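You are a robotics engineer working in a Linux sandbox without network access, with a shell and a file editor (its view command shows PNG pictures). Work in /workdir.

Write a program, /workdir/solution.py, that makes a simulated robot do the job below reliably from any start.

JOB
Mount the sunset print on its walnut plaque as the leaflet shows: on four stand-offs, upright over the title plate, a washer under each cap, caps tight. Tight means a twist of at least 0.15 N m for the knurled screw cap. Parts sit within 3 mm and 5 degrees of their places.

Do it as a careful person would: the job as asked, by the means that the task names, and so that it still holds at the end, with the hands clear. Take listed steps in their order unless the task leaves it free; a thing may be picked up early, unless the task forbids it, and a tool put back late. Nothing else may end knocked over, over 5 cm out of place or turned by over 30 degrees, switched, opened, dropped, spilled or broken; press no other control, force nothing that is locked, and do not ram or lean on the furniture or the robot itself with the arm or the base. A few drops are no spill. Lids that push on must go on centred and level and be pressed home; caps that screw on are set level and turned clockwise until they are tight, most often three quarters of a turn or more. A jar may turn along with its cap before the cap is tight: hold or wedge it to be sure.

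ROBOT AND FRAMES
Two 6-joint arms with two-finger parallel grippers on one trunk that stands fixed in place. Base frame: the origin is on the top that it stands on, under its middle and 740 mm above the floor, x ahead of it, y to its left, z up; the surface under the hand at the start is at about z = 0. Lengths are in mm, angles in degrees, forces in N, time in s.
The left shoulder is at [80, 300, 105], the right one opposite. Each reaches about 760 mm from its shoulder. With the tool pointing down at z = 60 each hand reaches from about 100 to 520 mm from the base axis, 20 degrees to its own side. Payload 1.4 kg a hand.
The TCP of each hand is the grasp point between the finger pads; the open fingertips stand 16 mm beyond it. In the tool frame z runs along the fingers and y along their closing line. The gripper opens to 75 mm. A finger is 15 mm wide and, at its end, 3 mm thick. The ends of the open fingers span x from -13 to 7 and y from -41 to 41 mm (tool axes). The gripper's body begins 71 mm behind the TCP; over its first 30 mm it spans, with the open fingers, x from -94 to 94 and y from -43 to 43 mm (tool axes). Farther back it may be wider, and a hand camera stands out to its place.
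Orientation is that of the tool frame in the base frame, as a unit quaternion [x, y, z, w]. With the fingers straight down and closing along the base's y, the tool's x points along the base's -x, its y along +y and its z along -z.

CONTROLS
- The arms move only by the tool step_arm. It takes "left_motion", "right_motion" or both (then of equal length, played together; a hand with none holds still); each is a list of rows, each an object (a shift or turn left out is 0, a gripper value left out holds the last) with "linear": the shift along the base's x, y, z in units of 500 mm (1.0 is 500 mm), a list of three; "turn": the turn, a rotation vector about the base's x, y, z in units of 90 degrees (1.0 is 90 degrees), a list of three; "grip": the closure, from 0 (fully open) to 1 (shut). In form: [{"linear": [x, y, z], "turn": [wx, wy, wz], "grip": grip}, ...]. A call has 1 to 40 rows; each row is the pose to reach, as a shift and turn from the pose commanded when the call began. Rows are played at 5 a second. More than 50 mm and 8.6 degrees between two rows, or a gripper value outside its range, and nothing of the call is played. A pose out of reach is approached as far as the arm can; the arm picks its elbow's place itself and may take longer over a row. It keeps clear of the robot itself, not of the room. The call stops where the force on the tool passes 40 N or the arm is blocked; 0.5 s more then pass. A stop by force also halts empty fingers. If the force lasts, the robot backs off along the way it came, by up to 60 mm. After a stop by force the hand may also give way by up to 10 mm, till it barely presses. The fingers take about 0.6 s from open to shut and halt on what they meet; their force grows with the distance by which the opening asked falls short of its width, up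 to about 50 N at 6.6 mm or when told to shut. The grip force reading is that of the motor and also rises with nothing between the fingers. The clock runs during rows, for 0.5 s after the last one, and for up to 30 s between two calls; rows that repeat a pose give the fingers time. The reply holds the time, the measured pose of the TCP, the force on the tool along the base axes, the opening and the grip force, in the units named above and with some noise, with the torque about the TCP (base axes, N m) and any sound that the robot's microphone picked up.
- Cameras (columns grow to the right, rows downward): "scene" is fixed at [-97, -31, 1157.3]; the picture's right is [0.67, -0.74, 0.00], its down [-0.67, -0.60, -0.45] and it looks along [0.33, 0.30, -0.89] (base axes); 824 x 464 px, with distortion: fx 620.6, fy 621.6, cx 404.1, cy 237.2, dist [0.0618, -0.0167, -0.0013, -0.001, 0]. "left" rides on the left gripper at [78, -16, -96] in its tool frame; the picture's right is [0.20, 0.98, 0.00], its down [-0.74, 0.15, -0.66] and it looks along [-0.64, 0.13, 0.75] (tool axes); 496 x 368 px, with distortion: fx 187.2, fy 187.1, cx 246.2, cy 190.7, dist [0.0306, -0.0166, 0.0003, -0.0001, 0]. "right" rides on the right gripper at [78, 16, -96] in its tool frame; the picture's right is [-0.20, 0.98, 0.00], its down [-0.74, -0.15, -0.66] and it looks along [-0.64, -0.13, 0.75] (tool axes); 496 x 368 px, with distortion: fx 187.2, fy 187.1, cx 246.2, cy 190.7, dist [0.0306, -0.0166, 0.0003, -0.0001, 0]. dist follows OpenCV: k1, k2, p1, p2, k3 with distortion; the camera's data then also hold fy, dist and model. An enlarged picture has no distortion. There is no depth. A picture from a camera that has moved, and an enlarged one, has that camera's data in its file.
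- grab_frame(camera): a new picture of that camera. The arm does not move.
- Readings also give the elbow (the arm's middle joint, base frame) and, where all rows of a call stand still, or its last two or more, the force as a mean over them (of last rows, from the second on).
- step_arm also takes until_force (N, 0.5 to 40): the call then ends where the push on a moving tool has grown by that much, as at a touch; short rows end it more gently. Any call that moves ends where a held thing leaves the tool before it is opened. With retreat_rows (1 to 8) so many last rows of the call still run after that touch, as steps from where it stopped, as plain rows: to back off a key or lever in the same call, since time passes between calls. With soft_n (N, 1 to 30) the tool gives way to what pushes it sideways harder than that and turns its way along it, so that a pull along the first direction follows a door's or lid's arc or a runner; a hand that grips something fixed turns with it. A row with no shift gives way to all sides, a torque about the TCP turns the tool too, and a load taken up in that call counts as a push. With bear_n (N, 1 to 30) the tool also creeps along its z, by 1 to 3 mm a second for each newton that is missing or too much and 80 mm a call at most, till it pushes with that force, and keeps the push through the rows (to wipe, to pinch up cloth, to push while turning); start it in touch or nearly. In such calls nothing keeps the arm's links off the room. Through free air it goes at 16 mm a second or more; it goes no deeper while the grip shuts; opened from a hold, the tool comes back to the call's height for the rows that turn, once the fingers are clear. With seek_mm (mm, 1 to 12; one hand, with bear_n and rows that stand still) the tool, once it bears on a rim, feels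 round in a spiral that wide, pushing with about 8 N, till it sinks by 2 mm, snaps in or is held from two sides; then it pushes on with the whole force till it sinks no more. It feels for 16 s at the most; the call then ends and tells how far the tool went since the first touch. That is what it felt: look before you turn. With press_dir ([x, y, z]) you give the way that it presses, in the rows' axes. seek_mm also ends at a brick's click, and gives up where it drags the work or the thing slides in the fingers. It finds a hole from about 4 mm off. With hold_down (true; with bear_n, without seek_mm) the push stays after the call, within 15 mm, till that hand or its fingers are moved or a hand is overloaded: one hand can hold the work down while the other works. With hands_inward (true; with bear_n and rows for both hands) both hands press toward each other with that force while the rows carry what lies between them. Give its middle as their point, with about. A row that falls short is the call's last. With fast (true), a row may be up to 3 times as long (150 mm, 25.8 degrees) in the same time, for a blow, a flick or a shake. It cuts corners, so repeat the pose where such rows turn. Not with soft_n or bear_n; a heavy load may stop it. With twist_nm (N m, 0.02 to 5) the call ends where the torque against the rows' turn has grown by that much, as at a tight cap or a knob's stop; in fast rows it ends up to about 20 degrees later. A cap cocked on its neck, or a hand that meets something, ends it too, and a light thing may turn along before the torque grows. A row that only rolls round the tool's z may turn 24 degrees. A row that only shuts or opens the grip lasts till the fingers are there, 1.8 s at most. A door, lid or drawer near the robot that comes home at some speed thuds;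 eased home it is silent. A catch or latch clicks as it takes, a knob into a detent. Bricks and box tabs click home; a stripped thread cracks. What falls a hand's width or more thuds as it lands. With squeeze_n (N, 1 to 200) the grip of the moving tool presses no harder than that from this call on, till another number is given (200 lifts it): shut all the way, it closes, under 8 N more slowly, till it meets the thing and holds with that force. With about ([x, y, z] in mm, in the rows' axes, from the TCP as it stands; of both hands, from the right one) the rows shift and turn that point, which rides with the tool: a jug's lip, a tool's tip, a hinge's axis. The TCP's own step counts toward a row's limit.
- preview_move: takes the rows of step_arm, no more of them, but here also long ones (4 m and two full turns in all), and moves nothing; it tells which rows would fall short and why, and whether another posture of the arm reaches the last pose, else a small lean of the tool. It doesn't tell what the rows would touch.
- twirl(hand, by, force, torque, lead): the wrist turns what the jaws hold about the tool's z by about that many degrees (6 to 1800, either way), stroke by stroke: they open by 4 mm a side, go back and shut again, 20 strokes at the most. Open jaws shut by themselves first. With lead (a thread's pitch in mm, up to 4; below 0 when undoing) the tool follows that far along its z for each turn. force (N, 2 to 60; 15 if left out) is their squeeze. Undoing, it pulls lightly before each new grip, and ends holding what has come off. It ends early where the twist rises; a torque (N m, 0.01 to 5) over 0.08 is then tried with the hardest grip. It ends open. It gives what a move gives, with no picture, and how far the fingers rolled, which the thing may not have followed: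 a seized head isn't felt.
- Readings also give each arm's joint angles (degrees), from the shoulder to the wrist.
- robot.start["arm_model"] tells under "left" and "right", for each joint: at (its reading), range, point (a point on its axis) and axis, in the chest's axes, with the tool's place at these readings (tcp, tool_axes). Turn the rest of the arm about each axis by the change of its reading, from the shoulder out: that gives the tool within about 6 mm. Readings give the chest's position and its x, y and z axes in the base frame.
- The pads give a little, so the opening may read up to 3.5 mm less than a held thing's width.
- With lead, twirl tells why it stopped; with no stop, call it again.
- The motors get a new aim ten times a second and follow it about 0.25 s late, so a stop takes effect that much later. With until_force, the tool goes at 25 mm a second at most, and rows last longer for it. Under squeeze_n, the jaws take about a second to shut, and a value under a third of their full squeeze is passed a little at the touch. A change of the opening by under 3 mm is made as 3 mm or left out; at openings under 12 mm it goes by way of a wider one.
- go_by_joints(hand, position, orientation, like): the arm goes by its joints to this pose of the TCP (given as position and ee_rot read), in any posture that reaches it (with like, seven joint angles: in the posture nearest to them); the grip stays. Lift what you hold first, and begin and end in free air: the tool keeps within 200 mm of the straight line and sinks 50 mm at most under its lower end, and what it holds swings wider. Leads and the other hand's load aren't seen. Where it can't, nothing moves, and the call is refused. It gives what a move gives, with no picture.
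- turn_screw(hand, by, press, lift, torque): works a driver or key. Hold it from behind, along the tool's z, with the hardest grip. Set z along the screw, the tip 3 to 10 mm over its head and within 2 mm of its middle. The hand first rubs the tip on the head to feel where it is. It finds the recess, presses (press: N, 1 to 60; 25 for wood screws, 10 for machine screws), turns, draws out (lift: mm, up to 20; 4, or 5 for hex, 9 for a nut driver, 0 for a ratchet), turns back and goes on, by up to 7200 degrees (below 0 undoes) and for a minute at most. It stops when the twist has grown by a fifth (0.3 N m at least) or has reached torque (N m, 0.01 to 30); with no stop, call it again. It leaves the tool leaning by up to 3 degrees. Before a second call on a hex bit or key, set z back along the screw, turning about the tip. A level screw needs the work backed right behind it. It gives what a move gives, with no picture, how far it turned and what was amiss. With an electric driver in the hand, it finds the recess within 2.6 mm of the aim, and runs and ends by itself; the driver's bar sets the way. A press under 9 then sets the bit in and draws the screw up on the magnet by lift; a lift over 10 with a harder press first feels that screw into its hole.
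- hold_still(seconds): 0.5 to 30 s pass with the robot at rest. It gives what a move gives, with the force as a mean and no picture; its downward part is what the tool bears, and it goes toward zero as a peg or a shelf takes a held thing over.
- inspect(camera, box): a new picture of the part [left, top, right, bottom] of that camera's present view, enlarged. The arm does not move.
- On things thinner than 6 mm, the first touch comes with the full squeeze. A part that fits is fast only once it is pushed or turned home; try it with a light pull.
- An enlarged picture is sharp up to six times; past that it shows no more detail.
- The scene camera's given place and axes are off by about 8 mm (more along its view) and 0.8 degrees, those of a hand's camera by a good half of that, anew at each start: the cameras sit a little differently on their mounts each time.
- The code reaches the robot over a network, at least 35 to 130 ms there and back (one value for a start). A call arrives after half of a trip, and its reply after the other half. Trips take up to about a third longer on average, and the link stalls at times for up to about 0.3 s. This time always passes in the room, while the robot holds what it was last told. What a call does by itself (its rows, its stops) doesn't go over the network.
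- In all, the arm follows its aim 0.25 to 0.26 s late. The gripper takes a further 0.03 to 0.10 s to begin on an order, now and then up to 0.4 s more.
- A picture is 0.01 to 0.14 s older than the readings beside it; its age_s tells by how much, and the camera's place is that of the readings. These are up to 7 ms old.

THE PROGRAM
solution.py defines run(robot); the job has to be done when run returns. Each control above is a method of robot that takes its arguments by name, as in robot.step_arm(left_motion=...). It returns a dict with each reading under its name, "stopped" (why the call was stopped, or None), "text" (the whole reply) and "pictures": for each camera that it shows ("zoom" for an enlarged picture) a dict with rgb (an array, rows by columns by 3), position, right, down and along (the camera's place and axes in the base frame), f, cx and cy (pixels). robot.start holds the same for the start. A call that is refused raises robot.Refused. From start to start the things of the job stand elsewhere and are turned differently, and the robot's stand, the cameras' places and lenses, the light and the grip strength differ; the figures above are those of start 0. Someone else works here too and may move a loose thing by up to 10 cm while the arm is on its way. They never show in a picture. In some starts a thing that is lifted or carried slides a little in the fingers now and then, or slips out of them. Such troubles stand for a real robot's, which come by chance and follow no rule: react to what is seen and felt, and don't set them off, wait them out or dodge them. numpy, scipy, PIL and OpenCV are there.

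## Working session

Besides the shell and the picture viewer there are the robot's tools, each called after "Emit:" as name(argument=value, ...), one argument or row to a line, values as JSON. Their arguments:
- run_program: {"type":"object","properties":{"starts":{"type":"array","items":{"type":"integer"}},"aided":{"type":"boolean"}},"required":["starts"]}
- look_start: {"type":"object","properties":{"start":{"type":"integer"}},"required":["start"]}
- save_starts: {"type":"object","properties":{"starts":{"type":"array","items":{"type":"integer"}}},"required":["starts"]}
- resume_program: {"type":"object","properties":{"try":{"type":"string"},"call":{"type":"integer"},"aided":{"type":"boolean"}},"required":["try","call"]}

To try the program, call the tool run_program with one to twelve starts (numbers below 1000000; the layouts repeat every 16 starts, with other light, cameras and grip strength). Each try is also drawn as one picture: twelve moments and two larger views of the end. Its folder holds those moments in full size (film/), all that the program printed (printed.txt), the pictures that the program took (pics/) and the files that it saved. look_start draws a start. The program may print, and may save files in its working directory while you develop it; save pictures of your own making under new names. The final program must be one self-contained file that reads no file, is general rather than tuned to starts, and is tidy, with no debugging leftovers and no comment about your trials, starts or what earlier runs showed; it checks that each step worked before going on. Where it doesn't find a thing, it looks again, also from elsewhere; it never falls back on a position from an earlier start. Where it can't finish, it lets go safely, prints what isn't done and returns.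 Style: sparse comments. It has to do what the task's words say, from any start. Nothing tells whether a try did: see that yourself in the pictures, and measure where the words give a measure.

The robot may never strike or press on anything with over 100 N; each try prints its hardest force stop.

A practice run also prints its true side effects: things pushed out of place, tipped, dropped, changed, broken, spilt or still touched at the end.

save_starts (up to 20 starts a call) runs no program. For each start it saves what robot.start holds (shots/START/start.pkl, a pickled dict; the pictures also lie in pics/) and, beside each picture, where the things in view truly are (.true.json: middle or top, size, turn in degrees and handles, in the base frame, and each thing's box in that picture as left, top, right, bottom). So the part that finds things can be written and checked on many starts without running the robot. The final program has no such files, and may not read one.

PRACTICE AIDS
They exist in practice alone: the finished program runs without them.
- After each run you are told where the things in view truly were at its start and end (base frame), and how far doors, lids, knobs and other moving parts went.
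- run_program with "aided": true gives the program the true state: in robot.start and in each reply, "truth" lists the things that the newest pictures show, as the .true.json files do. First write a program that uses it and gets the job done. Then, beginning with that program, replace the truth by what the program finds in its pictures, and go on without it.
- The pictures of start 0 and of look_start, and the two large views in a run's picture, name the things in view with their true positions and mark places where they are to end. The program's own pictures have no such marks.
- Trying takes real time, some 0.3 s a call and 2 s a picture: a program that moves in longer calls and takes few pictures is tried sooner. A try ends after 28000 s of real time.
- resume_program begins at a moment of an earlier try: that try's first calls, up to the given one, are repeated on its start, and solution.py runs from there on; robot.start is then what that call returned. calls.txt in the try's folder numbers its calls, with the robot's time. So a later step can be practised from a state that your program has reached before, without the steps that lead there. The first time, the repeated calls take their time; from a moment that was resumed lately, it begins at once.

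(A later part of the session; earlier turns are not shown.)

Emit:
run_program(
  starts=[111,113,114,118,127,129,130,134,143,145,146,150],
  aided=true,
)

```text
start 111: the program ran to its end; ended at 2447 s after 1572 calls; force stops 0; side effects: jig transfer was pushed out of place; jig frame was pushed out of place; picture: runs/031_start111/film.png
truly, at the start (base frame, mm): walnut plaque middle [293.0, 110.0, 25.0], turned -80.0 degrees; sunset metal print middle [245.0, 374.0, 41.0], turned -83.0 degrees; stand-off barrel middle [157.0, -189.0, 10.0], turned 10.0 degrees; nylon washer middle [270.0, -109.0, 19.0], turned -180.0 degrees; stand-off barrel middle [402.0, -257.0, 18.0], turned 71.0 degrees; nylon washer middle [270.0, -161.0, 19.0], turned -180.0 degrees; stand-off barrel middle [450.0, -72.0, 10.0], turned -29.0 degrees; nylon washer middle [270.0, -213.0, 19.0], turned -180.0 degrees; stand-off barrel middle [442.0, -26.0, 10.0], turned -40.0 degrees; nylon washer middle [270.0, -265.0, 19.0], turned -180.0 degrees; knurled screw cap middle [459.0, -132.0, 6.0], turned -14.0 degrees; knurled screw cap middle [474.0, -234.0, 6.0], turned -124.0 degrees; knurled screw cap middle [246.0, -354.0, 6.0], turned -64.0 degrees; knurled screw cap middle [199.0, -192.0, 6.0], turned 104.0 degrees; hardware board middle [328.0, -187.0, 10.0], turned -90.0 degrees; window frame middle [463.0, -510.0, 14.0], turned -92.0 degrees
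truly, at the end (base frame, mm): walnut plaque middle [446.0, -119.0, 25.0], turned -87.0 degrees; sunset metal print middle [455.0, -118.0, 40.0], turned -87.0 degrees; stand-off barrel middle [412.0, -207.0, 29.0], turned -165.0 degrees; nylon washer middle [507.0, -201.0, 42.0], turned -96.0 degrees; nylon washer middle [402.0, -36.0, 42.0], turned 85.0 degrees; stand-off barrel middle [507.0, -201.0, 29.0], turned -12.0 degrees; knurled screw cap middle [507.0, -201.0, 49.0], turned -2.0 degrees; knurled screw cap middle [402.0, -35.0, 49.0], turned 78.0 degrees; knurled screw cap middle [412.0, -207.0, 49.0], turned 35.0 degrees; knurled screw cap middle [498.0, -30.0, 49.0], turned -45.0 degrees; transfer card middle [290.0, -562.0, 14.0], turned -93.0 degrees; print rest middle [246.0, 372.0, 20.0], turned -85.0 degrees; register board middle [298.0, -781.0, 15.0], turned -90.0 degrees; hardware board middle [369.0, -352.0, 10.0], turned -93.0 degrees; window frame middle [474.0, -569.0, 14.0], turned -88.0 degrees

start 113: the program ran to its end; ended at 1347 s after 760 calls; force stops 0; side effects: none; picture: runs/031_start113/film.png
truly, at the start (base frame, mm): walnut plaque middle [270.0, 391.0, 25.0], turned -67.0 degrees; sunset metal print middle [385.0, 696.0, 41.0], turned -103.0 degrees; stand-off barrel middle [182.0, 163.0, 10.0], turned 97.0 degrees; nylon washer middle [265.0, 188.0, 19.0], turned -180.0 degrees; stand-off barrel middle [425.0, 186.0, 10.0], turned -90.0 degrees; nylon washer middle [265.0, 136.0, 19.0], turned -180.0 degrees; stand-off barrel middle [351.0, 99.0, 18.0], turned 166.0 degrees; nylon washer middle [265.0, 84.0, 19.0], turned -180.0 degrees; stand-off barrel middle [536.0, 185.0, 10.0],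 turned -151.0 degrees; nylon washer middle [265.0, 32.0, 19.0], turned -180.0 degrees; knurled screw cap middle [456.0, 332.0, 6.0], turned 3.0 degrees; knurled screw cap middle [197.0, -2.0, 6.0], turned 130.0 degrees; knurled screw cap middle [441.0, 79.0, 6.0], turned -69.0 degrees; knurled screw cap middle [370.0, 23.0, 14.0], turned -89.0 degrees; window frame middle [463.0, -210.0, 14.0], turned -92.0 degrees; transfer card middle [291.0, -205.0, 14.0], turned -87.0 degrees
truly, at the end (base frame, mm): walnut plaque middle [269.0, 391.0, 25.0], turned -67.0 degrees; sunset metal print middle [278.0, 394.0, 40.0], turned -67.0 degrees; nylon washer middle [199.0, 455.0, 42.0], turned 78.0 degrees; stand-off barrel middle [289.0, 492.0, 29.0], turned 174.0 degrees; nylon washer middle [288.0, 492.0, 42.0], turned -152.0 degrees; knurled screw cap middle [200.0, 455.0, 49.0], turned -116.0 degrees; knurled screw cap middle [355.0, 334.0, 49.0], turned -167.0 degrees; knurled screw cap middle [267.0, 296.0, 49.0], turned -30.0 degrees; knurled screw cap middle [288.0, 492.0, 49.0], turned -133.0 degrees; register board middle [298.0, -480.0, 15.0], turned -90.0 degrees; small photo panel middle [283.0, -672.0, 18.0], turned -88.0 degrees; small photo panel middle [283.0, -760.0, 18.0], turned -93.0 degrees; panel rest middle [283.0, -760.0, 9.0], turned -90.0 degrees; print rest middle [385.0, 696.0, 20.0], turned -106.0 degrees; small photo panel middle [283.0, -848.0, 18.0], turned -89.0 degrees; transfer card middle [291.0, -205.0, 14.0], turned -87.0 degrees

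start 114: the program ran to its end; ended at 1510 s after 894 calls; force stops 0; side effects: none; picture: runs/031_start114/film.png
truly, at the start (base frame, mm): walnut plaque middle [314.0, 90.0, 25.0], turned -90.0 degrees; sunset metal print middle [243.0, 412.0, 41.0], turned -51.0 degrees; stand-off barrel middle [464.0, -34.0, 10.0], turned -166.0 degrees; nylon washer middle [265.0, -112.0, 19.0], turned -180.0 degrees; stand-off barrel middle [308.0, -306.0, 10.0], turned -16.0 degrees; nylon washer middle [265.0, -164.0, 19.0], turned -180.0 degrees; stand-off barrel middle [447.0, 137.0, 10.0], turned -49.0 degrees; nylon washer middle [265.0, -216.0, 19.0], turned -180.0 degrees; stand-off barrel middle [499.0, -323.0, 10.0], turned 83.0 degrees; nylon washer middle [265.0, -268.0, 19.0], turned -180.0 degrees; knurled screw cap middle [147.0, 39.0, 6.0], turned 38.0 degrees; knurled screw cap middle [537.0, -163.0, 6.0], turned -40.0 degrees; knurled screw cap middle [311.0, -178.0, 14.0], turned 153.0 degrees; knurled screw cap middle [149.0, -120.0, 6.0], turned -164.0 degrees; hardware board middle [323.0, -190.0, 10.0], turned -90.0 degrees; window frame middle [463.0, -510.0, 14.0], turned -92.0 degrees
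truly, at the end (base frame, mm): walnut plaque middle [308.0, 90.0, 25.0], turned -91.0 degrees; sunset metal print middle [317.0, 90.0, 40.0], turned -92.0 degrees; nylon washer middle [367.0, 175.0, 42.0], turned -114.0 degrees; nylon washer middle [271.0, 178.0, 42.0], turned 49.0 degrees; knurled screw cap middle [271.0, 177.0, 49.0], turned -98.0 degrees; knurled screw cap middle [267.0, 5.0, 49.0], turned -35.0 degrees; knurled screw cap middle [363.0, 3.0, 49.0], turned -177.0 degrees; knurled screw cap middle [367.0, 175.0, 49.0], turned 132.0 degrees; print rest middle [243.0, 412.0, 20.0], turned -54.0 degrees; transfer card middle [291.0, -505.0, 14.0], turned -87.0 degrees; register board middle [298.0, -780.0, 15.0], turned -90.0 degrees; window frame middle [463.0, -510.0, 14.0], turned -92.0 degrees

start 118: the program ran to its end; ended at 1389 s after 871 calls; force stops 0; side effects: none; picture: runs/031_start118/film.png
truly, at the start (base frame, mm): walnut plaque middle [312.0, 536.0, 25.0], turned -106.0 degrees; sunset metal print middle [325.0, 828.0, 41.0], turned -48.0 degrees; stand-off barrel middle [88.0, 535.0, 10.0], turned -92.0 degrees; nylon washer middle [215.0, 338.0, 19.0], turned -180.0 degrees; stand-off barrel middle [399.0, 116.0, 10.0], turned -66.0 degrees; nylon washer middle [215.0, 286.0, 19.0], turned -180.0 degrees; stand-off barrel middle [261.0, 355.0, 18.0], turned -119.0 degrees; nylon washer middle [215.0, 234.0, 19.0], turned -180.0 degrees; stand-off barrel middle [319.0, 265.0, 18.0], turned -156.0 degrees; nylon washer middle [215.0, 182.0, 19.0], turned -180.0 degrees; knurled screw cap middle [144.0, 316.0, 6.0], turned -111.0 degrees; knurled screw cap middle [270.0, 125.0, 6.0], turned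 -154.0 degrees; knurled screw cap middle [467.0, 218.0, 6.0], turned 7.0 degrees; knurled screw cap middle [323.0, 327.0, 14.0], turned 36.0 degrees; hardware board middle [273.0, 260.0, 10.0], turned -90.0 degrees; leaflet middle [587.0, -330.0, 133.0], turned -90.0 degrees
truly, at the end (base frame, mm): walnut plaque middle [310.0, 535.0, 25.0], turned -107.0 degrees; sunset metal print middle [318.0, 533.0, 40.0], turned -107.0 degrees; stand-off barrel middle [340.0, 437.0, 29.0], turned -37.0 degrees; nylon washer middle [340.0, 436.0, 42.0], turned 159.0 degrees; stand-off barrel middle [389.0, 601.0, 29.0], turned 164.0 degrees; nylon washer middle [248.0, 464.0, 42.0], turned -24.0 degrees; nylon washer middle [297.0, 628.0, 42.0], turned 124.0 degrees; stand-off barrel middle [248.0, 465.0, 29.0], turned -126.0 degrees; nylon washer middle [389.0, 601.0, 42.0], turned 36.0 degrees; knurled screw cap middle [389.0, 601.0, 49.0], turned 114.0 degrees; knurled screw cap middle [248.0, 464.0, 49.0], turned -105.0 degrees; knurled screw cap middle [340.0, 436.0, 49.0], turned 166.0 degrees; knurled screw cap middle [297.0, 628.0, 49.0], turned -124.0 degrees; small photo panel middle [233.0, -522.0, 18.0], turned -88.0 degrees; small photo panel middle [233.0, -610.0, 18.0], turned -93.0 degrees; panel rest middle [233.0, -610.0, 9.0], turned -90.0 degrees

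start 127: the program ran to its end; ended at 1686 s after 1014 calls; force stops 0; side effects: none; picture: runs/031_start127/film.png
truly, at the start (base frame, mm): walnut plaque middle [293.0, 110.0, 25.0], turned -80.0 degrees; sunset metal print middle [245.0, 374.0, 41.0], turned -83.0 degrees; stand-off barrel middle [157.0, -189.0, 10.0], turned 10.0 degrees; nylon washer middle [270.0, -109.0, 19.0], turned -180.0 degrees; stand-off barrel middle [402.0, -257.0, 18.0], turned 71.0 degrees; nylon washer middle [270.0, -161.0, 19.0], turned -180.0 degrees; stand-off barrel middle [450.0, -72.0, 10.0], turned -29.0 degrees; nylon washer middle [270.0, -213.0, 19.0], turned -180.0 degrees; stand-off barrel middle [442.0, -26.0, 10.0], turned -40.0 degrees; nylon washer middle [270.0, -265.0, 19.0], turned -180.0 degrees; knurled screw cap middle [459.0, -132.0, 6.0], turned -14.0 degrees; knurled screw cap middle [474.0, -234.0, 6.0], turned -124.0 degrees; knurled screw cap middle [246.0, -354.0, 6.0], turned -64.0 degrees; knurled screw cap middle [199.0, -192.0, 6.0], turned 104.0 degrees; hardware board middle [328.0, -187.0, 10.0], turned -90.0 degrees; window frame middle [463.0, -510.0, 14.0], turned -92.0 degrees
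truly, at the end (base frame, mm): walnut plaque middle [292.0, 113.0, 25.0], turned -79.0 degrees; sunset metal print middle [301.0, 114.0, 40.0], turned -79.0 degrees; nylon washer middle [237.0, 189.0, 42.0], turned 75.0 degrees; nylon washer middle [331.0, 208.0, 42.0], turned 146.0 degrees; knurled screw cap middle [364.0, 39.0, 49.0], turned 11.0 degrees; knurled screw cap middle [237.0, 190.0, 49.0], turned 93.0 degrees; knurled screw cap middle [269.0, 21.0, 49.0], turned 33.0 degrees; knurled screw cap middle [331.0, 208.0, 49.0], turned -27.0 degrees; transfer card middle [291.0, -505.0, 14.0], turned -87.0 degrees; print rest middle [246.0, 372.0, 20.0], turned -85.0 degrees; register board middle [298.0, -780.0, 15.0], turned -90.0 degrees; window frame middle [463.0, -510.0, 14.0], turned -92.0 degrees

start 129: the program ran to its end; ended at 922 s after 538 calls; force stops 0; side effects: none; picture: runs/031_start129/film.png
truly, at the start (base frame, mm): walnut plaque middle [270.0, 391.0, 25.0], turned -67.0 degrees; sunset metal print middle [385.0, 696.0, 41.0], turned -103.0 degrees; stand-off barrel middle [182.0, 163.0, 10.0], turned 97.0 degrees; nylon washer middle [265.0, 188.0, 19.0], turned -180.0 degrees; stand-off barrel middle [425.0, 186.0, 10.0], turned -90.0 degrees; nylon washer middle [265.0, 136.0, 19.0], turned -180.0 degrees; stand-off barrel middle [351.0, 99.0, 18.0], turned 166.0 degrees; nylon washer middle [265.0, 84.0, 19.0], turned -180.0 degrees; stand-off barrel middle [536.0, 185.0, 10.0], turned -151.0 degrees; nylon washer middle [265.0, 32.0, 19.0], turned -180.0 degrees; knurled screw cap middle [456.0, 332.0, 6.0], turned 3.0 degrees; knurled screw cap middle [197.0, -2.0, 6.0], turned 130.0 degrees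; knurled screw cap middle [441.0, 79.0, 6.0], turned -69.0 degrees; knurled screw cap middle [370.0, 23.0, 14.0], turned -89.0 degrees; window frame middle [463.0, -210.0, 14.0], turned -92.0 degrees; transfer card middle [291.0, -205.0, 14.0], turned -87.0 degrees
truly, at the end (base frame, mm): walnut plaque middle [270.0, 391.0, 25.0], turned -67.0 degrees; sunset metal print middle [278.0, 395.0, 40.0], turned -67.0 degrees; stand-off barrel middle [200.0, 455.0, 30.0], turned -7.0 degrees; nylon washer middle [278.0, 185.0, 19.0], turned 177.0 degrees; stand-off barrel middle [357.0, 334.0, 30.0], turned -22.0 degrees; nylon washer middle [200.0, 455.0, 42.0], turned 74.0 degrees; nylon washer middle [355.0, 334.0, 42.0], turned -75.0 degrees; nylon washer middle [267.0, 297.0, 42.0], turned 45.0 degrees; knurled screw cap middle [456.0, 332.0, 6.0], turned 3.0 degrees; knurled screw cap middle [197.0, -2.0, 6.0], turned 130.0 degrees; knurled screw cap middle [441.0, 79.0, 6.0], turned -69.0 degrees; knurled screw cap middle [374.0, 16.0, 14.0], turned -92.0 degrees; small photo panel middle [283.0, -672.0, 18.0], turned -88.0 degrees; register board middle [298.0, -480.0, 15.0], turned -90.0 degrees; small photo panel middle [283.0, -760.0, 18.0], turned -93.0 degrees; panel rest middle [283.0, -760.0, 9.0], turned -90.0 degrees
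Not done: the washers, the caps (no washer can be seen and reached).

start 130: the program ran to its end; ended at 1377 s after 819 calls; force stops 0; side effects: none; picture: runs/031_start130/film.png
truly, at the start (base frame, mm): walnut plaque middle [314.0, 90.0, 25.0], turned -90.0 degrees; sunset metal print middle [243.0, 412.0, 41.0], turned -51.0 degrees; stand-off barrel middle [464.0, -34.0, 10.0], turned -166.0 degrees; nylon washer middle [265.0, -112.0, 19.0], turned -180.0 degrees; stand-off barrel middle [308.0, -306.0, 10.0], turned -16.0 degrees; nylon washer middle [265.0, -164.0, 19.0], turned -180.0 degrees; stand-off barrel middle [447.0, 137.0, 10.0], turned -49.0 degrees; stand-off barrel middle [499.0, -323.0, 10.0], turned 83.0 degrees; nylon washer middle [265.0, -268.0, 19.0], turned -180.0 degrees; knurled screw cap middle [147.0, 39.0, 6.0], turned 38.0 degrees; knurled screw cap middle [537.0, -163.0, 6.0], turned -40.0 degrees; knurled screw cap middle [149.0, -120.0, 6.0], turned -164.0 degrees; hardware board middle [323.0, -190.0, 10.0], turned -90.0 degrees; print rest middle [243.0, 412.0, 20.0], turned -54.0 degrees; window frame middle [463.0, -510.0, 14.0], turned -92.0 degrees; transfer card middle [291.0, -505.0, 14.0], turned -87.0 degrees
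truly, at the end (base frame, mm): walnut plaque middle [314.0, 90.0, 25.0], turned -90.0 degrees; sunset metal print middle [322.0, 90.0, 40.0], turned -90.0 degrees; nylon washer middle [371.0, 176.0, 42.0], turned -122.0 degrees; nylon washer middle [274.0, 176.0, 42.0], turned -87.0 degrees; stand-off barrel middle [274.0, 5.0, 29.0], turned 122.0 degrees; knurled screw cap middle [274.0, 4.0, 49.0], turned 36.0 degrees; knurled screw cap middle [370.0, 4.0, 49.0], turned -11.0 degrees; knurled screw cap middle [274.0, 176.0, 49.0], turned 147.0 degrees; knurled screw cap middle [370.0, 176.0, 49.0], turned 115.0 degrees; print rest middle [243.0, 412.0, 20.0], turned -54.0 degrees; transfer card middle [291.0, -505.0, 14.0], turned -87.0 degrees; register board middle [298.0, -780.0, 15.0], turned -90.0 degrees; window frame middle [463.0, -510.0, 14.0], turned -92.0 degrees

start 134: the program ran to its end; ended at 1179 s after 680 calls; force stops 0; side effects: none; picture: runs/031_start134/film.png
truly, at the start (base frame, mm): walnut plaque middle [312.0, 536.0, 25.0], turned -106.0 degrees; sunset metal print middle [325.0, 828.0, 41.0], turned -48.0 degrees; stand-off barrel middle [88.0, 535.0, 10.0], turned -92.0 degrees; nylon washer middle [215.0, 338.0, 19.0], turned -180.0 degrees; stand-off barrel middle [399.0, 116.0, 10.0], turned -66.0 degrees; nylon washer middle [215.0, 286.0, 19.0], turned -180.0 degrees; stand-off barrel middle [261.0, 355.0, 18.0], turned -119.0 degrees; nylon washer middle [215.0, 234.0, 19.0], turned -180.0 degrees; stand-off barrel middle [319.0, 265.0, 18.0], turned -156.0 degrees; nylon washer middle [215.0, 182.0, 19.0], turned -180.0 degrees; knurled screw cap middle [144.0, 316.0, 6.0], turned -111.0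 degrees; knurled screw cap middle [270.0, 125.0, 6.0], turned -154.0 degrees; knurled screw cap middle [467.0, 218.0, 6.0], turned 7.0 degrees; knurled screw cap middle [323.0, 327.0, 14.0], turned 36.0 degrees; hardware board middle [273.0, 260.0, 10.0], turned -90.0 degrees; leaflet middle [587.0, -330.0, 133.0], turned -90.0 degrees
truly, at the end (base frame, mm): walnut plaque middle [311.0, 534.0, 25.0], turned -106.0 degrees; sunset metal print middle [319.0, 532.0, 40.0], turned -106.0 degrees; stand-off barrel middle [341.0, 435.0, 29.0], turned -39.0 degrees; nylon washer middle [342.0, 435.0, 42.0], turned 161.0 degrees; stand-off barrel middle [389.0, 601.0, 29.0], turned 173.0 degrees; nylon washer middle [249.0, 462.0, 42.0], turned -12.0 degrees; stand-off barrel middle [296.0, 627.0, 29.0], turned 111.0 degrees; nylon washer middle [297.0, 627.0, 42.0], turned 107.0 degrees; nylon washer middle [389.0, 601.0, 42.0], turned 37.0 degrees; knurled screw cap middle [389.0, 600.0, 49.0], turned -15.0 degrees; knurled screw cap middle [249.0, 462.0, 49.0], turned -108.0 degrees; knurled screw cap middle [341.0, 435.0, 49.0], turned -180.0 degrees; knurled screw cap middle [297.0, 627.0, 49.0], turned -68.0 degrees; small photo panel middle [233.0, -522.0, 18.0], turned -88.0 degrees; small photo panel middle [233.0, -610.0, 18.0], turned -93.0 degrees; panel rest middle [233.0, -610.0, 9.0], turned -90.0 degrees

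start 143: the program ran to its end; ended at 1556 s after 872 calls; force stops 0; side effects: none; picture: runs/031_start143/film.png
truly, at the start (base frame, mm): walnut plaque middle [293.0, 110.0, 25.0], turned -80.0 degrees; sunset metal print middle [245.0, 374.0, 41.0], turned -83.0 degrees; stand-off barrel middle [157.0, -189.0, 10.0], turned 10.0 degrees; nylon washer middle [270.0, -109.0, 19.0], turned -180.0 degrees; stand-off barrel middle [402.0, -257.0, 18.0], turned 71.0 degrees; nylon washer middle [270.0, -161.0, 19.0], turned -180.0 degrees; stand-off barrel middle [450.0, -72.0, 10.0], turned -29.0 degrees; nylon washer middle [270.0, -213.0, 19.0], turned -180.0 degrees; stand-off barrel middle [442.0, -26.0, 10.0], turned -40.0 degrees; nylon washer middle [270.0, -265.0, 19.0], turned -180.0 degrees; knurled screw cap middle [459.0, -132.0, 6.0], turned -14.0 degrees; knurled screw cap middle [474.0, -234.0, 6.0], turned -124.0 degrees; knurled screw cap middle [246.0, -354.0, 6.0], turned -64.0 degrees; knurled screw cap middle [199.0, -192.0, 6.0], turned 104.0 degrees; hardware board middle [328.0, -187.0, 10.0], turned -90.0 degrees; window frame middle [463.0, -510.0, 14.0], turned -92.0 degrees
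truly, at the end (base frame, mm): walnut plaque middle [296.0, 118.0, 25.0], turned -80.0 degrees; sunset metal print middle [305.0, 119.0, 40.0], turned -80.0 degrees; nylon washer middle [337.0, 213.0, 42.0], turned 20.0 degrees; nylon washer middle [242.0, 196.0, 42.0], turned 1.0 degrees; knurled screw cap middle [366.0, 43.0, 49.0], turned 35.0 degrees; knurled screw cap middle [242.0, 196.0, 49.0], turned 75.0 degrees; knurled screw cap middle [271.0, 27.0, 49.0], turned 47.0 degrees; knurled screw cap middle [337.0, 213.0, 49.0], turned -31.0 degrees; transfer card middle [291.0, -505.0, 14.0], turned -87.0 degrees; print rest middle [246.0, 372.0, 20.0], turned -85.0 degrees; register board middle [298.0, -780.0, 15.0], turned -90.0 degrees; window frame middle [463.0, -510.0, 14.0], turned -92.0 degrees

start 145: the program ran to its end; ended at 1430 s after 960 calls; force stops 0; side effects: none; picture: runs/031_start145/film.png
truly, at the start (base frame, mm): walnut plaque middle [270.0, 391.0, 25.0], turned -67.0 degrees; sunset metal print middle [385.0, 696.0, 41.0], turned -103.0 degrees; stand-off barrel middle [182.0, 163.0, 10.0], turned 97.0 degrees; nylon washer middle [265.0, 188.0, 19.0], turned -180.0 degrees; stand-off barrel middle [425.0, 186.0, 10.0], turned -90.0 degrees; nylon washer middle [265.0, 136.0, 19.0], turned -180.0 degrees; stand-off barrel middle [351.0, 99.0, 18.0], turned 166.0 degrees; nylon washer middle [265.0, 84.0, 19.0], turned -180.0 degrees; stand-off barrel middle [536.0, 185.0, 10.0], turned -151.0 degrees; nylon washer middle [265.0, 32.0, 19.0], turned -180.0 degrees; knurled screw cap middle [456.0, 332.0, 6.0], turned 3.0 degrees; knurled screw cap middle [197.0, -2.0, 6.0], turned 130.0 degrees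; knurled screw cap middle [441.0, 79.0, 6.0], turned -69.0 degrees; knurled screw cap middle [370.0, 23.0, 14.0], turned -89.0 degrees; window frame middle [463.0, -210.0, 14.0], turned -92.0 degrees; transfer card middle [291.0, -205.0, 14.0], turned -87.0 degrees
truly, at the end (base frame, mm): walnut plaque middle [268.0, 390.0, 25.0], turned -67.0 degrees; sunset metal print middle [277.0, 394.0, 40.0], turned -67.0 degrees; nylon washer middle [287.0, 492.0, 42.0], turned 87.0 degrees; nylon washer middle [198.0, 454.0, 42.0], turned -112.0 degrees; knurled screw cap middle [266.0, 296.0, 49.0], turned -36.0 degrees; knurled screw cap middle [354.0, 333.0, 49.0], turned -171.0 degrees; knurled screw cap middle [199.0, 454.0, 49.0], turned -18.0 degrees; knurled screw cap middle [287.0, 491.0, 49.0], turned -158.0 degrees; register board middle [298.0, -480.0, 15.0], turned -90.0 degrees; small photo panel middle [283.0, -672.0, 18.0], turned -88.0 degrees; small photo panel middle [283.0, -760.0, 18.0], turned -93.0 degrees; panel rest middle [283.0, -760.0, 9.0], turned -90.0 degrees; print rest middle [385.0, 696.0, 20.0], turned -106.0 degrees; small photo panel middle [283.0, -848.0, 18.0], turned -89.0 degrees; transfer card middle [291.0, -205.0, 14.0], turned -87.0 degrees

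start 146: the program ran to its end; ended at 1329 s after 793 calls; force stops 0; side effects: none; picture: runs/031_start146/film.png
truly, at the start (base frame, mm): walnut plaque middle [314.0, 90.0, 25.0], turned -90.0 degrees; sunset metal print middle [243.0, 412.0, 41.0], turned -51.0 degrees; stand-off barrel middle [464.0, -34.0, 10.0], turned -166.0 degrees; nylon washer middle [265.0, -112.0, 19.0], turned -180.0 degrees; stand-off barrel middle [308.0, -306.0, 10.0], turned -16.0 degrees; nylon washer middle [265.0, -164.0, 19.0], turned -180.0 degrees; stand-off barrel middle [447.0, 137.0, 10.0], turned -49.0 degrees; nylon washer middle [265.0, -216.0, 19.0], turned -180.0 degrees; stand-off barrel middle [499.0, -323.0, 10.0], turned 83.0 degrees; nylon washer middle [265.0, -268.0, 19.0], turned -180.0 degrees; knurled screw cap middle [147.0, 39.0, 6.0], turned 38.0 degrees; knurled screw cap middle [537.0, -163.0, 6.0], turned -40.0 degrees; knurled screw cap middle [311.0, -178.0, 14.0], turned 153.0 degrees; knurled screw cap middle [149.0, -120.0, 6.0], turned -164.0 degrees; hardware board middle [323.0, -190.0, 10.0], turned -90.0 degrees; window frame middle [463.0, -510.0, 14.0], turned -92.0 degrees
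truly, at the end (base frame, mm): walnut plaque middle [314.0, 89.0, 25.0], turned -90.0 degrees; sunset metal print middle [323.0, 90.0, 40.0], turned -90.0 degrees; nylon washer middle [370.0, 174.0, 42.0], turned -105.0 degrees; nylon washer middle [274.0, 174.0, 42.0], turned -68.0 degrees; knurled screw cap middle [275.0, 3.0, 49.0], turned 44.0 degrees; knurled screw cap middle [371.0, 3.0, 49.0], turned -32.0 degrees; knurled screw cap middle [370.0, 175.0, 49.0], turned -135.0 degrees; knurled screw cap middle [274.0, 175.0, 49.0], turned 84.0 degrees; print rest middle [243.0, 412.0, 20.0], turned -54.0 degrees; transfer card middle [291.0, -505.0, 14.0], turned -87.0 degrees; register board middle [298.0, -780.0, 15.0], turned -90.0 degrees; window frame middle [463.0, -510.0, 14.0], turned -92.0 degrees

start 150: the program ran to its end; ended at 1245 s after 725 calls; force stops 0; side effects: none; picture: runs/031_start150/film.png
truly, at the start (base frame, mm): walnut plaque middle [312.0, 536.0, 25.0], turned -106.0 degrees; sunset metal print middle [325.0, 828.0, 41.0], turned -48.0 degrees; stand-off barrel middle [88.0, 535.0, 10.0], turned -92.0 degrees; nylon washer middle [215.0, 338.0, 19.0], turned -180.0 degrees; stand-off barrel middle [399.0, 116.0, 10.0], turned -66.0 degrees; nylon washer middle [215.0, 286.0, 19.0], turned -180.0 degrees; stand-off barrel middle [261.0, 355.0, 18.0], turned -119.0 degrees; nylon washer middle [215.0, 234.0, 19.0], turned -180.0 degrees; stand-off barrel middle [319.0, 265.0, 18.0], turned -156.0 degrees; knurled screw cap middle [144.0, 316.0, 6.0], turned -111.0 degrees; knurled screw cap middle [467.0, 218.0, 6.0], turned 7.0 degrees; knurled screw cap middle [323.0, 327.0, 14.0], turned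 36.0 degrees; hardware board middle [273.0, 260.0, 10.0], turned -90.0 degrees; leaflet middle [587.0, -330.0, 133.0], turned -90.0 degrees; register board middle [248.0, -330.0, 15.0], turned -90.0 degrees; window frame middle [413.0, -60.0, 14.0], turned -92.0 degrees
truly, at the end (base frame, mm): walnut plaque middle [311.0, 534.0, 25.0], turned -106.0 degrees; sunset metal print middle [319.0, 531.0, 40.0], turned -106.0 degrees; stand-off barrel middle [341.0, 436.0, 29.0], turned -39.0 degrees; nylon washer middle [340.0, 435.0, 42.0], turned 15.0 degrees; stand-off barrel middle [389.0, 601.0, 29.0], turned -140.0 degrees; nylon washer middle [248.0, 463.0, 42.0], turned -4.0 degrees; stand-off barrel middle [298.0, 628.0, 29.0], turned 81.0 degrees; nylon washer middle [297.0, 628.0, 42.0], turned 116.0 degrees; nylon washer middle [389.0, 601.0, 42.0], turned 34.0 degrees; knurled screw cap middle [389.0, 600.0, 49.0], turned 127.0 degrees; knurled screw cap middle [248.0, 463.0, 49.0], turned -110.0 degrees; knurled screw cap middle [340.0, 435.0, 49.0], turned 29.0 degrees; knurled screw cap middle [297.0, 628.0, 49.0], turned -67.0 degrees; small photo panel middle [233.0, -522.0, 18.0], turned -88.0 degrees; small photo panel middle [233.0, -610.0, 18.0], turned -93.0 degrees; panel rest middle [233.0, -610.0, 9.0], turned -90.0 degrees
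```

```bash
cd /workdir && for s in 111 113 114 118 127 129 130 134 143 145 146 150; do echo "=== $s"; grep -hE "SETBACK|ENOUGH|Not done|^  ~|^  ! |^==|astray" runs/031_start$s/dbg.txt | grep -v "torque grew" | cut -c1-190 | head -50; done
```

```text
=== 111
== Survey call 0 cpu 1 real 0.0
== Hardware call 23 cpu 8 real 0.9
SETBACK the barrel has turned in the fingers ['step', 'seat']
== Mounting call 246 cpu 24 real 6.4
SETBACK the hand is held back ['step', 'take']
== Hardware call 331 cpu 46 real 10.3
== Caps call 533 cpu 58 real 17.4
SETBACK the plaque is not where it was ['step', 'step', 'seat', 'sight', 'sight']
SETBACK the plaque is not where it was ['step', 'step', 'seat', 'approach', 'approach', 'sight', 'sight']
SETBACK the plaque is not where it was ['step', 'step', 'seat', 'thread', 'sight', 'sight']
=== 113
== Survey call 0 cpu 1 real 0.0
== Hardware call 23 cpu 8 real 0.9
== Mounting call 174 cpu 25 real 4.7
== Hardware call 244 cpu 39 real 7.5
== Caps call 358 cpu 48 real 11.5
=== 114
== Survey call 0 cpu 1 real 0.0
== Hardware call 23 cpu 8 real 0.8
== Mounting call 155 cpu 17 real 3.8
== Hardware call 223 cpu 29 real 5.8
== Caps call 393 cpu 41 real 11.4
  ! 400 step_arm stopped in row 6 (left hand): the held thing left the tool; the commanded pose is now the measured one []
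SETBACK stopped in row 6 (left hand): the held thing left the tool; the commanded pose is now the measured one ['step', 'step', 'pick', 'rise', 'follow', 'play']
=== 118
== Survey call 0 cpu 1 real 0.0
== Hardware call 23 cpu 10 real 1.0
== Mounting call 152 cpu 19 real 4.0
== Hardware call 178 cpu 26 real 5.2
== Caps call 287 cpu 35 real 8.5
SETBACK the cap does not go on the stud ['step', 'step', 'seat']
=== 127
== Survey call 0 cpu 1 real 0.0
== Hardware call 23 cpu 8 real 0.9
== Mounting call 205 cpu 19 real 5.0
== Hardware call 243 cpu 28 real 6.5
== Caps call 430 cpu 40 real 13.0
  astray [ 0.07 -1.02  4.57 -3.27  0.59  0.02]
=== 129
== Survey call 0 cpu 1 real 0.0
== Hardware call 23 cpu 8 real 1.0
== Mounting call 170 cpu 31 real 4.6
== Hardware call 217 cpu 42 real 6.8
SETBACK a part cannot be grasped ['step', 'pick']
SETBACK a part cannot be grasped ['step', 'pick']
SETBACK no washer can be seen and reached ['step', 'pick']
SETBACK no washer can be seen and reached ['step', 'pick']
SETBACK no washer can be seen and reached ['step', 'pick']
SETBACK no washer can be seen and reached ['step', 'pick']
SETBACK no washer can be seen and reached ['step', 'pick']
SETBACK no washer can be seen and reached ['step', 'pick']
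SETBACK no washer can be seen and reached ['step', 'pick']
SETBACK no washer can be seen and reached ['step', 'pick']
SETBACK no washer can be seen and reached ['step', 'pick']
Not done: the washers, the caps (no washer can be seen and reached).
=== 130
== Survey call 0 cpu 1 real 0.0
== Hardware call 23 cpu 8 real 0.8
== Mounting call 156 cpu 19 real 3.7
== Hardware call 222 cpu 31 real 6.0
== Caps call 404 cpu 42 real 11.8
=== 134
== Survey call 0 cpu 1 real 0.0
== Hardware call 23 cpu 10 real 1.1
== Mounting call 142 cpu 22 real 3.7
== Hardware call 187 cpu 30 real 5.2
== Caps call 303 cpu 40 real 8.6
  ! 374 step_arm None ["left hand out of reach, approached as far as the arm can: row 1 (row 1: the arm can't take that pose from this posture; short by 0.0 mm and 3.0 degrees)"]
  ! 543 step_arm None ["left hand out of reach, approached as far as the arm can: row 1 (row 1: the arm can't take that pose from this posture; short by 0.0 mm and 3.0 degrees)"]
=== 143
== Survey call 0 cpu 1 real 0.0
== Hardware call 23 cpu 8 real 0.9
== Mounting call 173 cpu 18 real 4.3
SETBACK the hand is held back ['step', 'take']
== Hardware call 254 cpu 41 real 7.9
SETBACK the washer does not go on the stud ['step', 'seat']
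== Caps call 498 cpu 56 real 17.4
=== 145
== Survey call 0 cpu 1 real 0.0
== Hardware call 43 cpu 9 real 1.1
SETBACK the barrel cannot be made out where it was ['step', 'pick', 'examine']
SETBACK the barrel cannot be made out where it was ['step', 'pick', 'examine']
== Mounting call 258 cpu 40 real 5.8
== Hardware call 356 cpu 54 real 8.5
== Caps call 506 cpu 68 real 13.7
=== 146
== Survey call 0 cpu 1 real 0.0
== Hardware call 23 cpu 8 real 0.9
== Mounting call 168 cpu 21 real 4.1
== Hardware call 218 cpu 31 real 5.8
== Caps call 365 cpu 41 real 10.2
=== 150
== Survey call 0 cpu 1 real 0.0
== Hardware call 23 cpu 10 real 1.0
== Mounting call 149 cpu 24 real 4.1
== Hardware call 194 cpu 31 real 5.6
SETBACK the washer is not on its stud ['step', 'check', 'missing']
== Caps call 371 cpu 49 real 11.4
  ! 451 step_arm None ["left hand out of reach, approached as far as the arm can: row 1 (row 1: the arm can't take that pose from this posture; short by 0.0 mm and 4.0 degrees)"]
```

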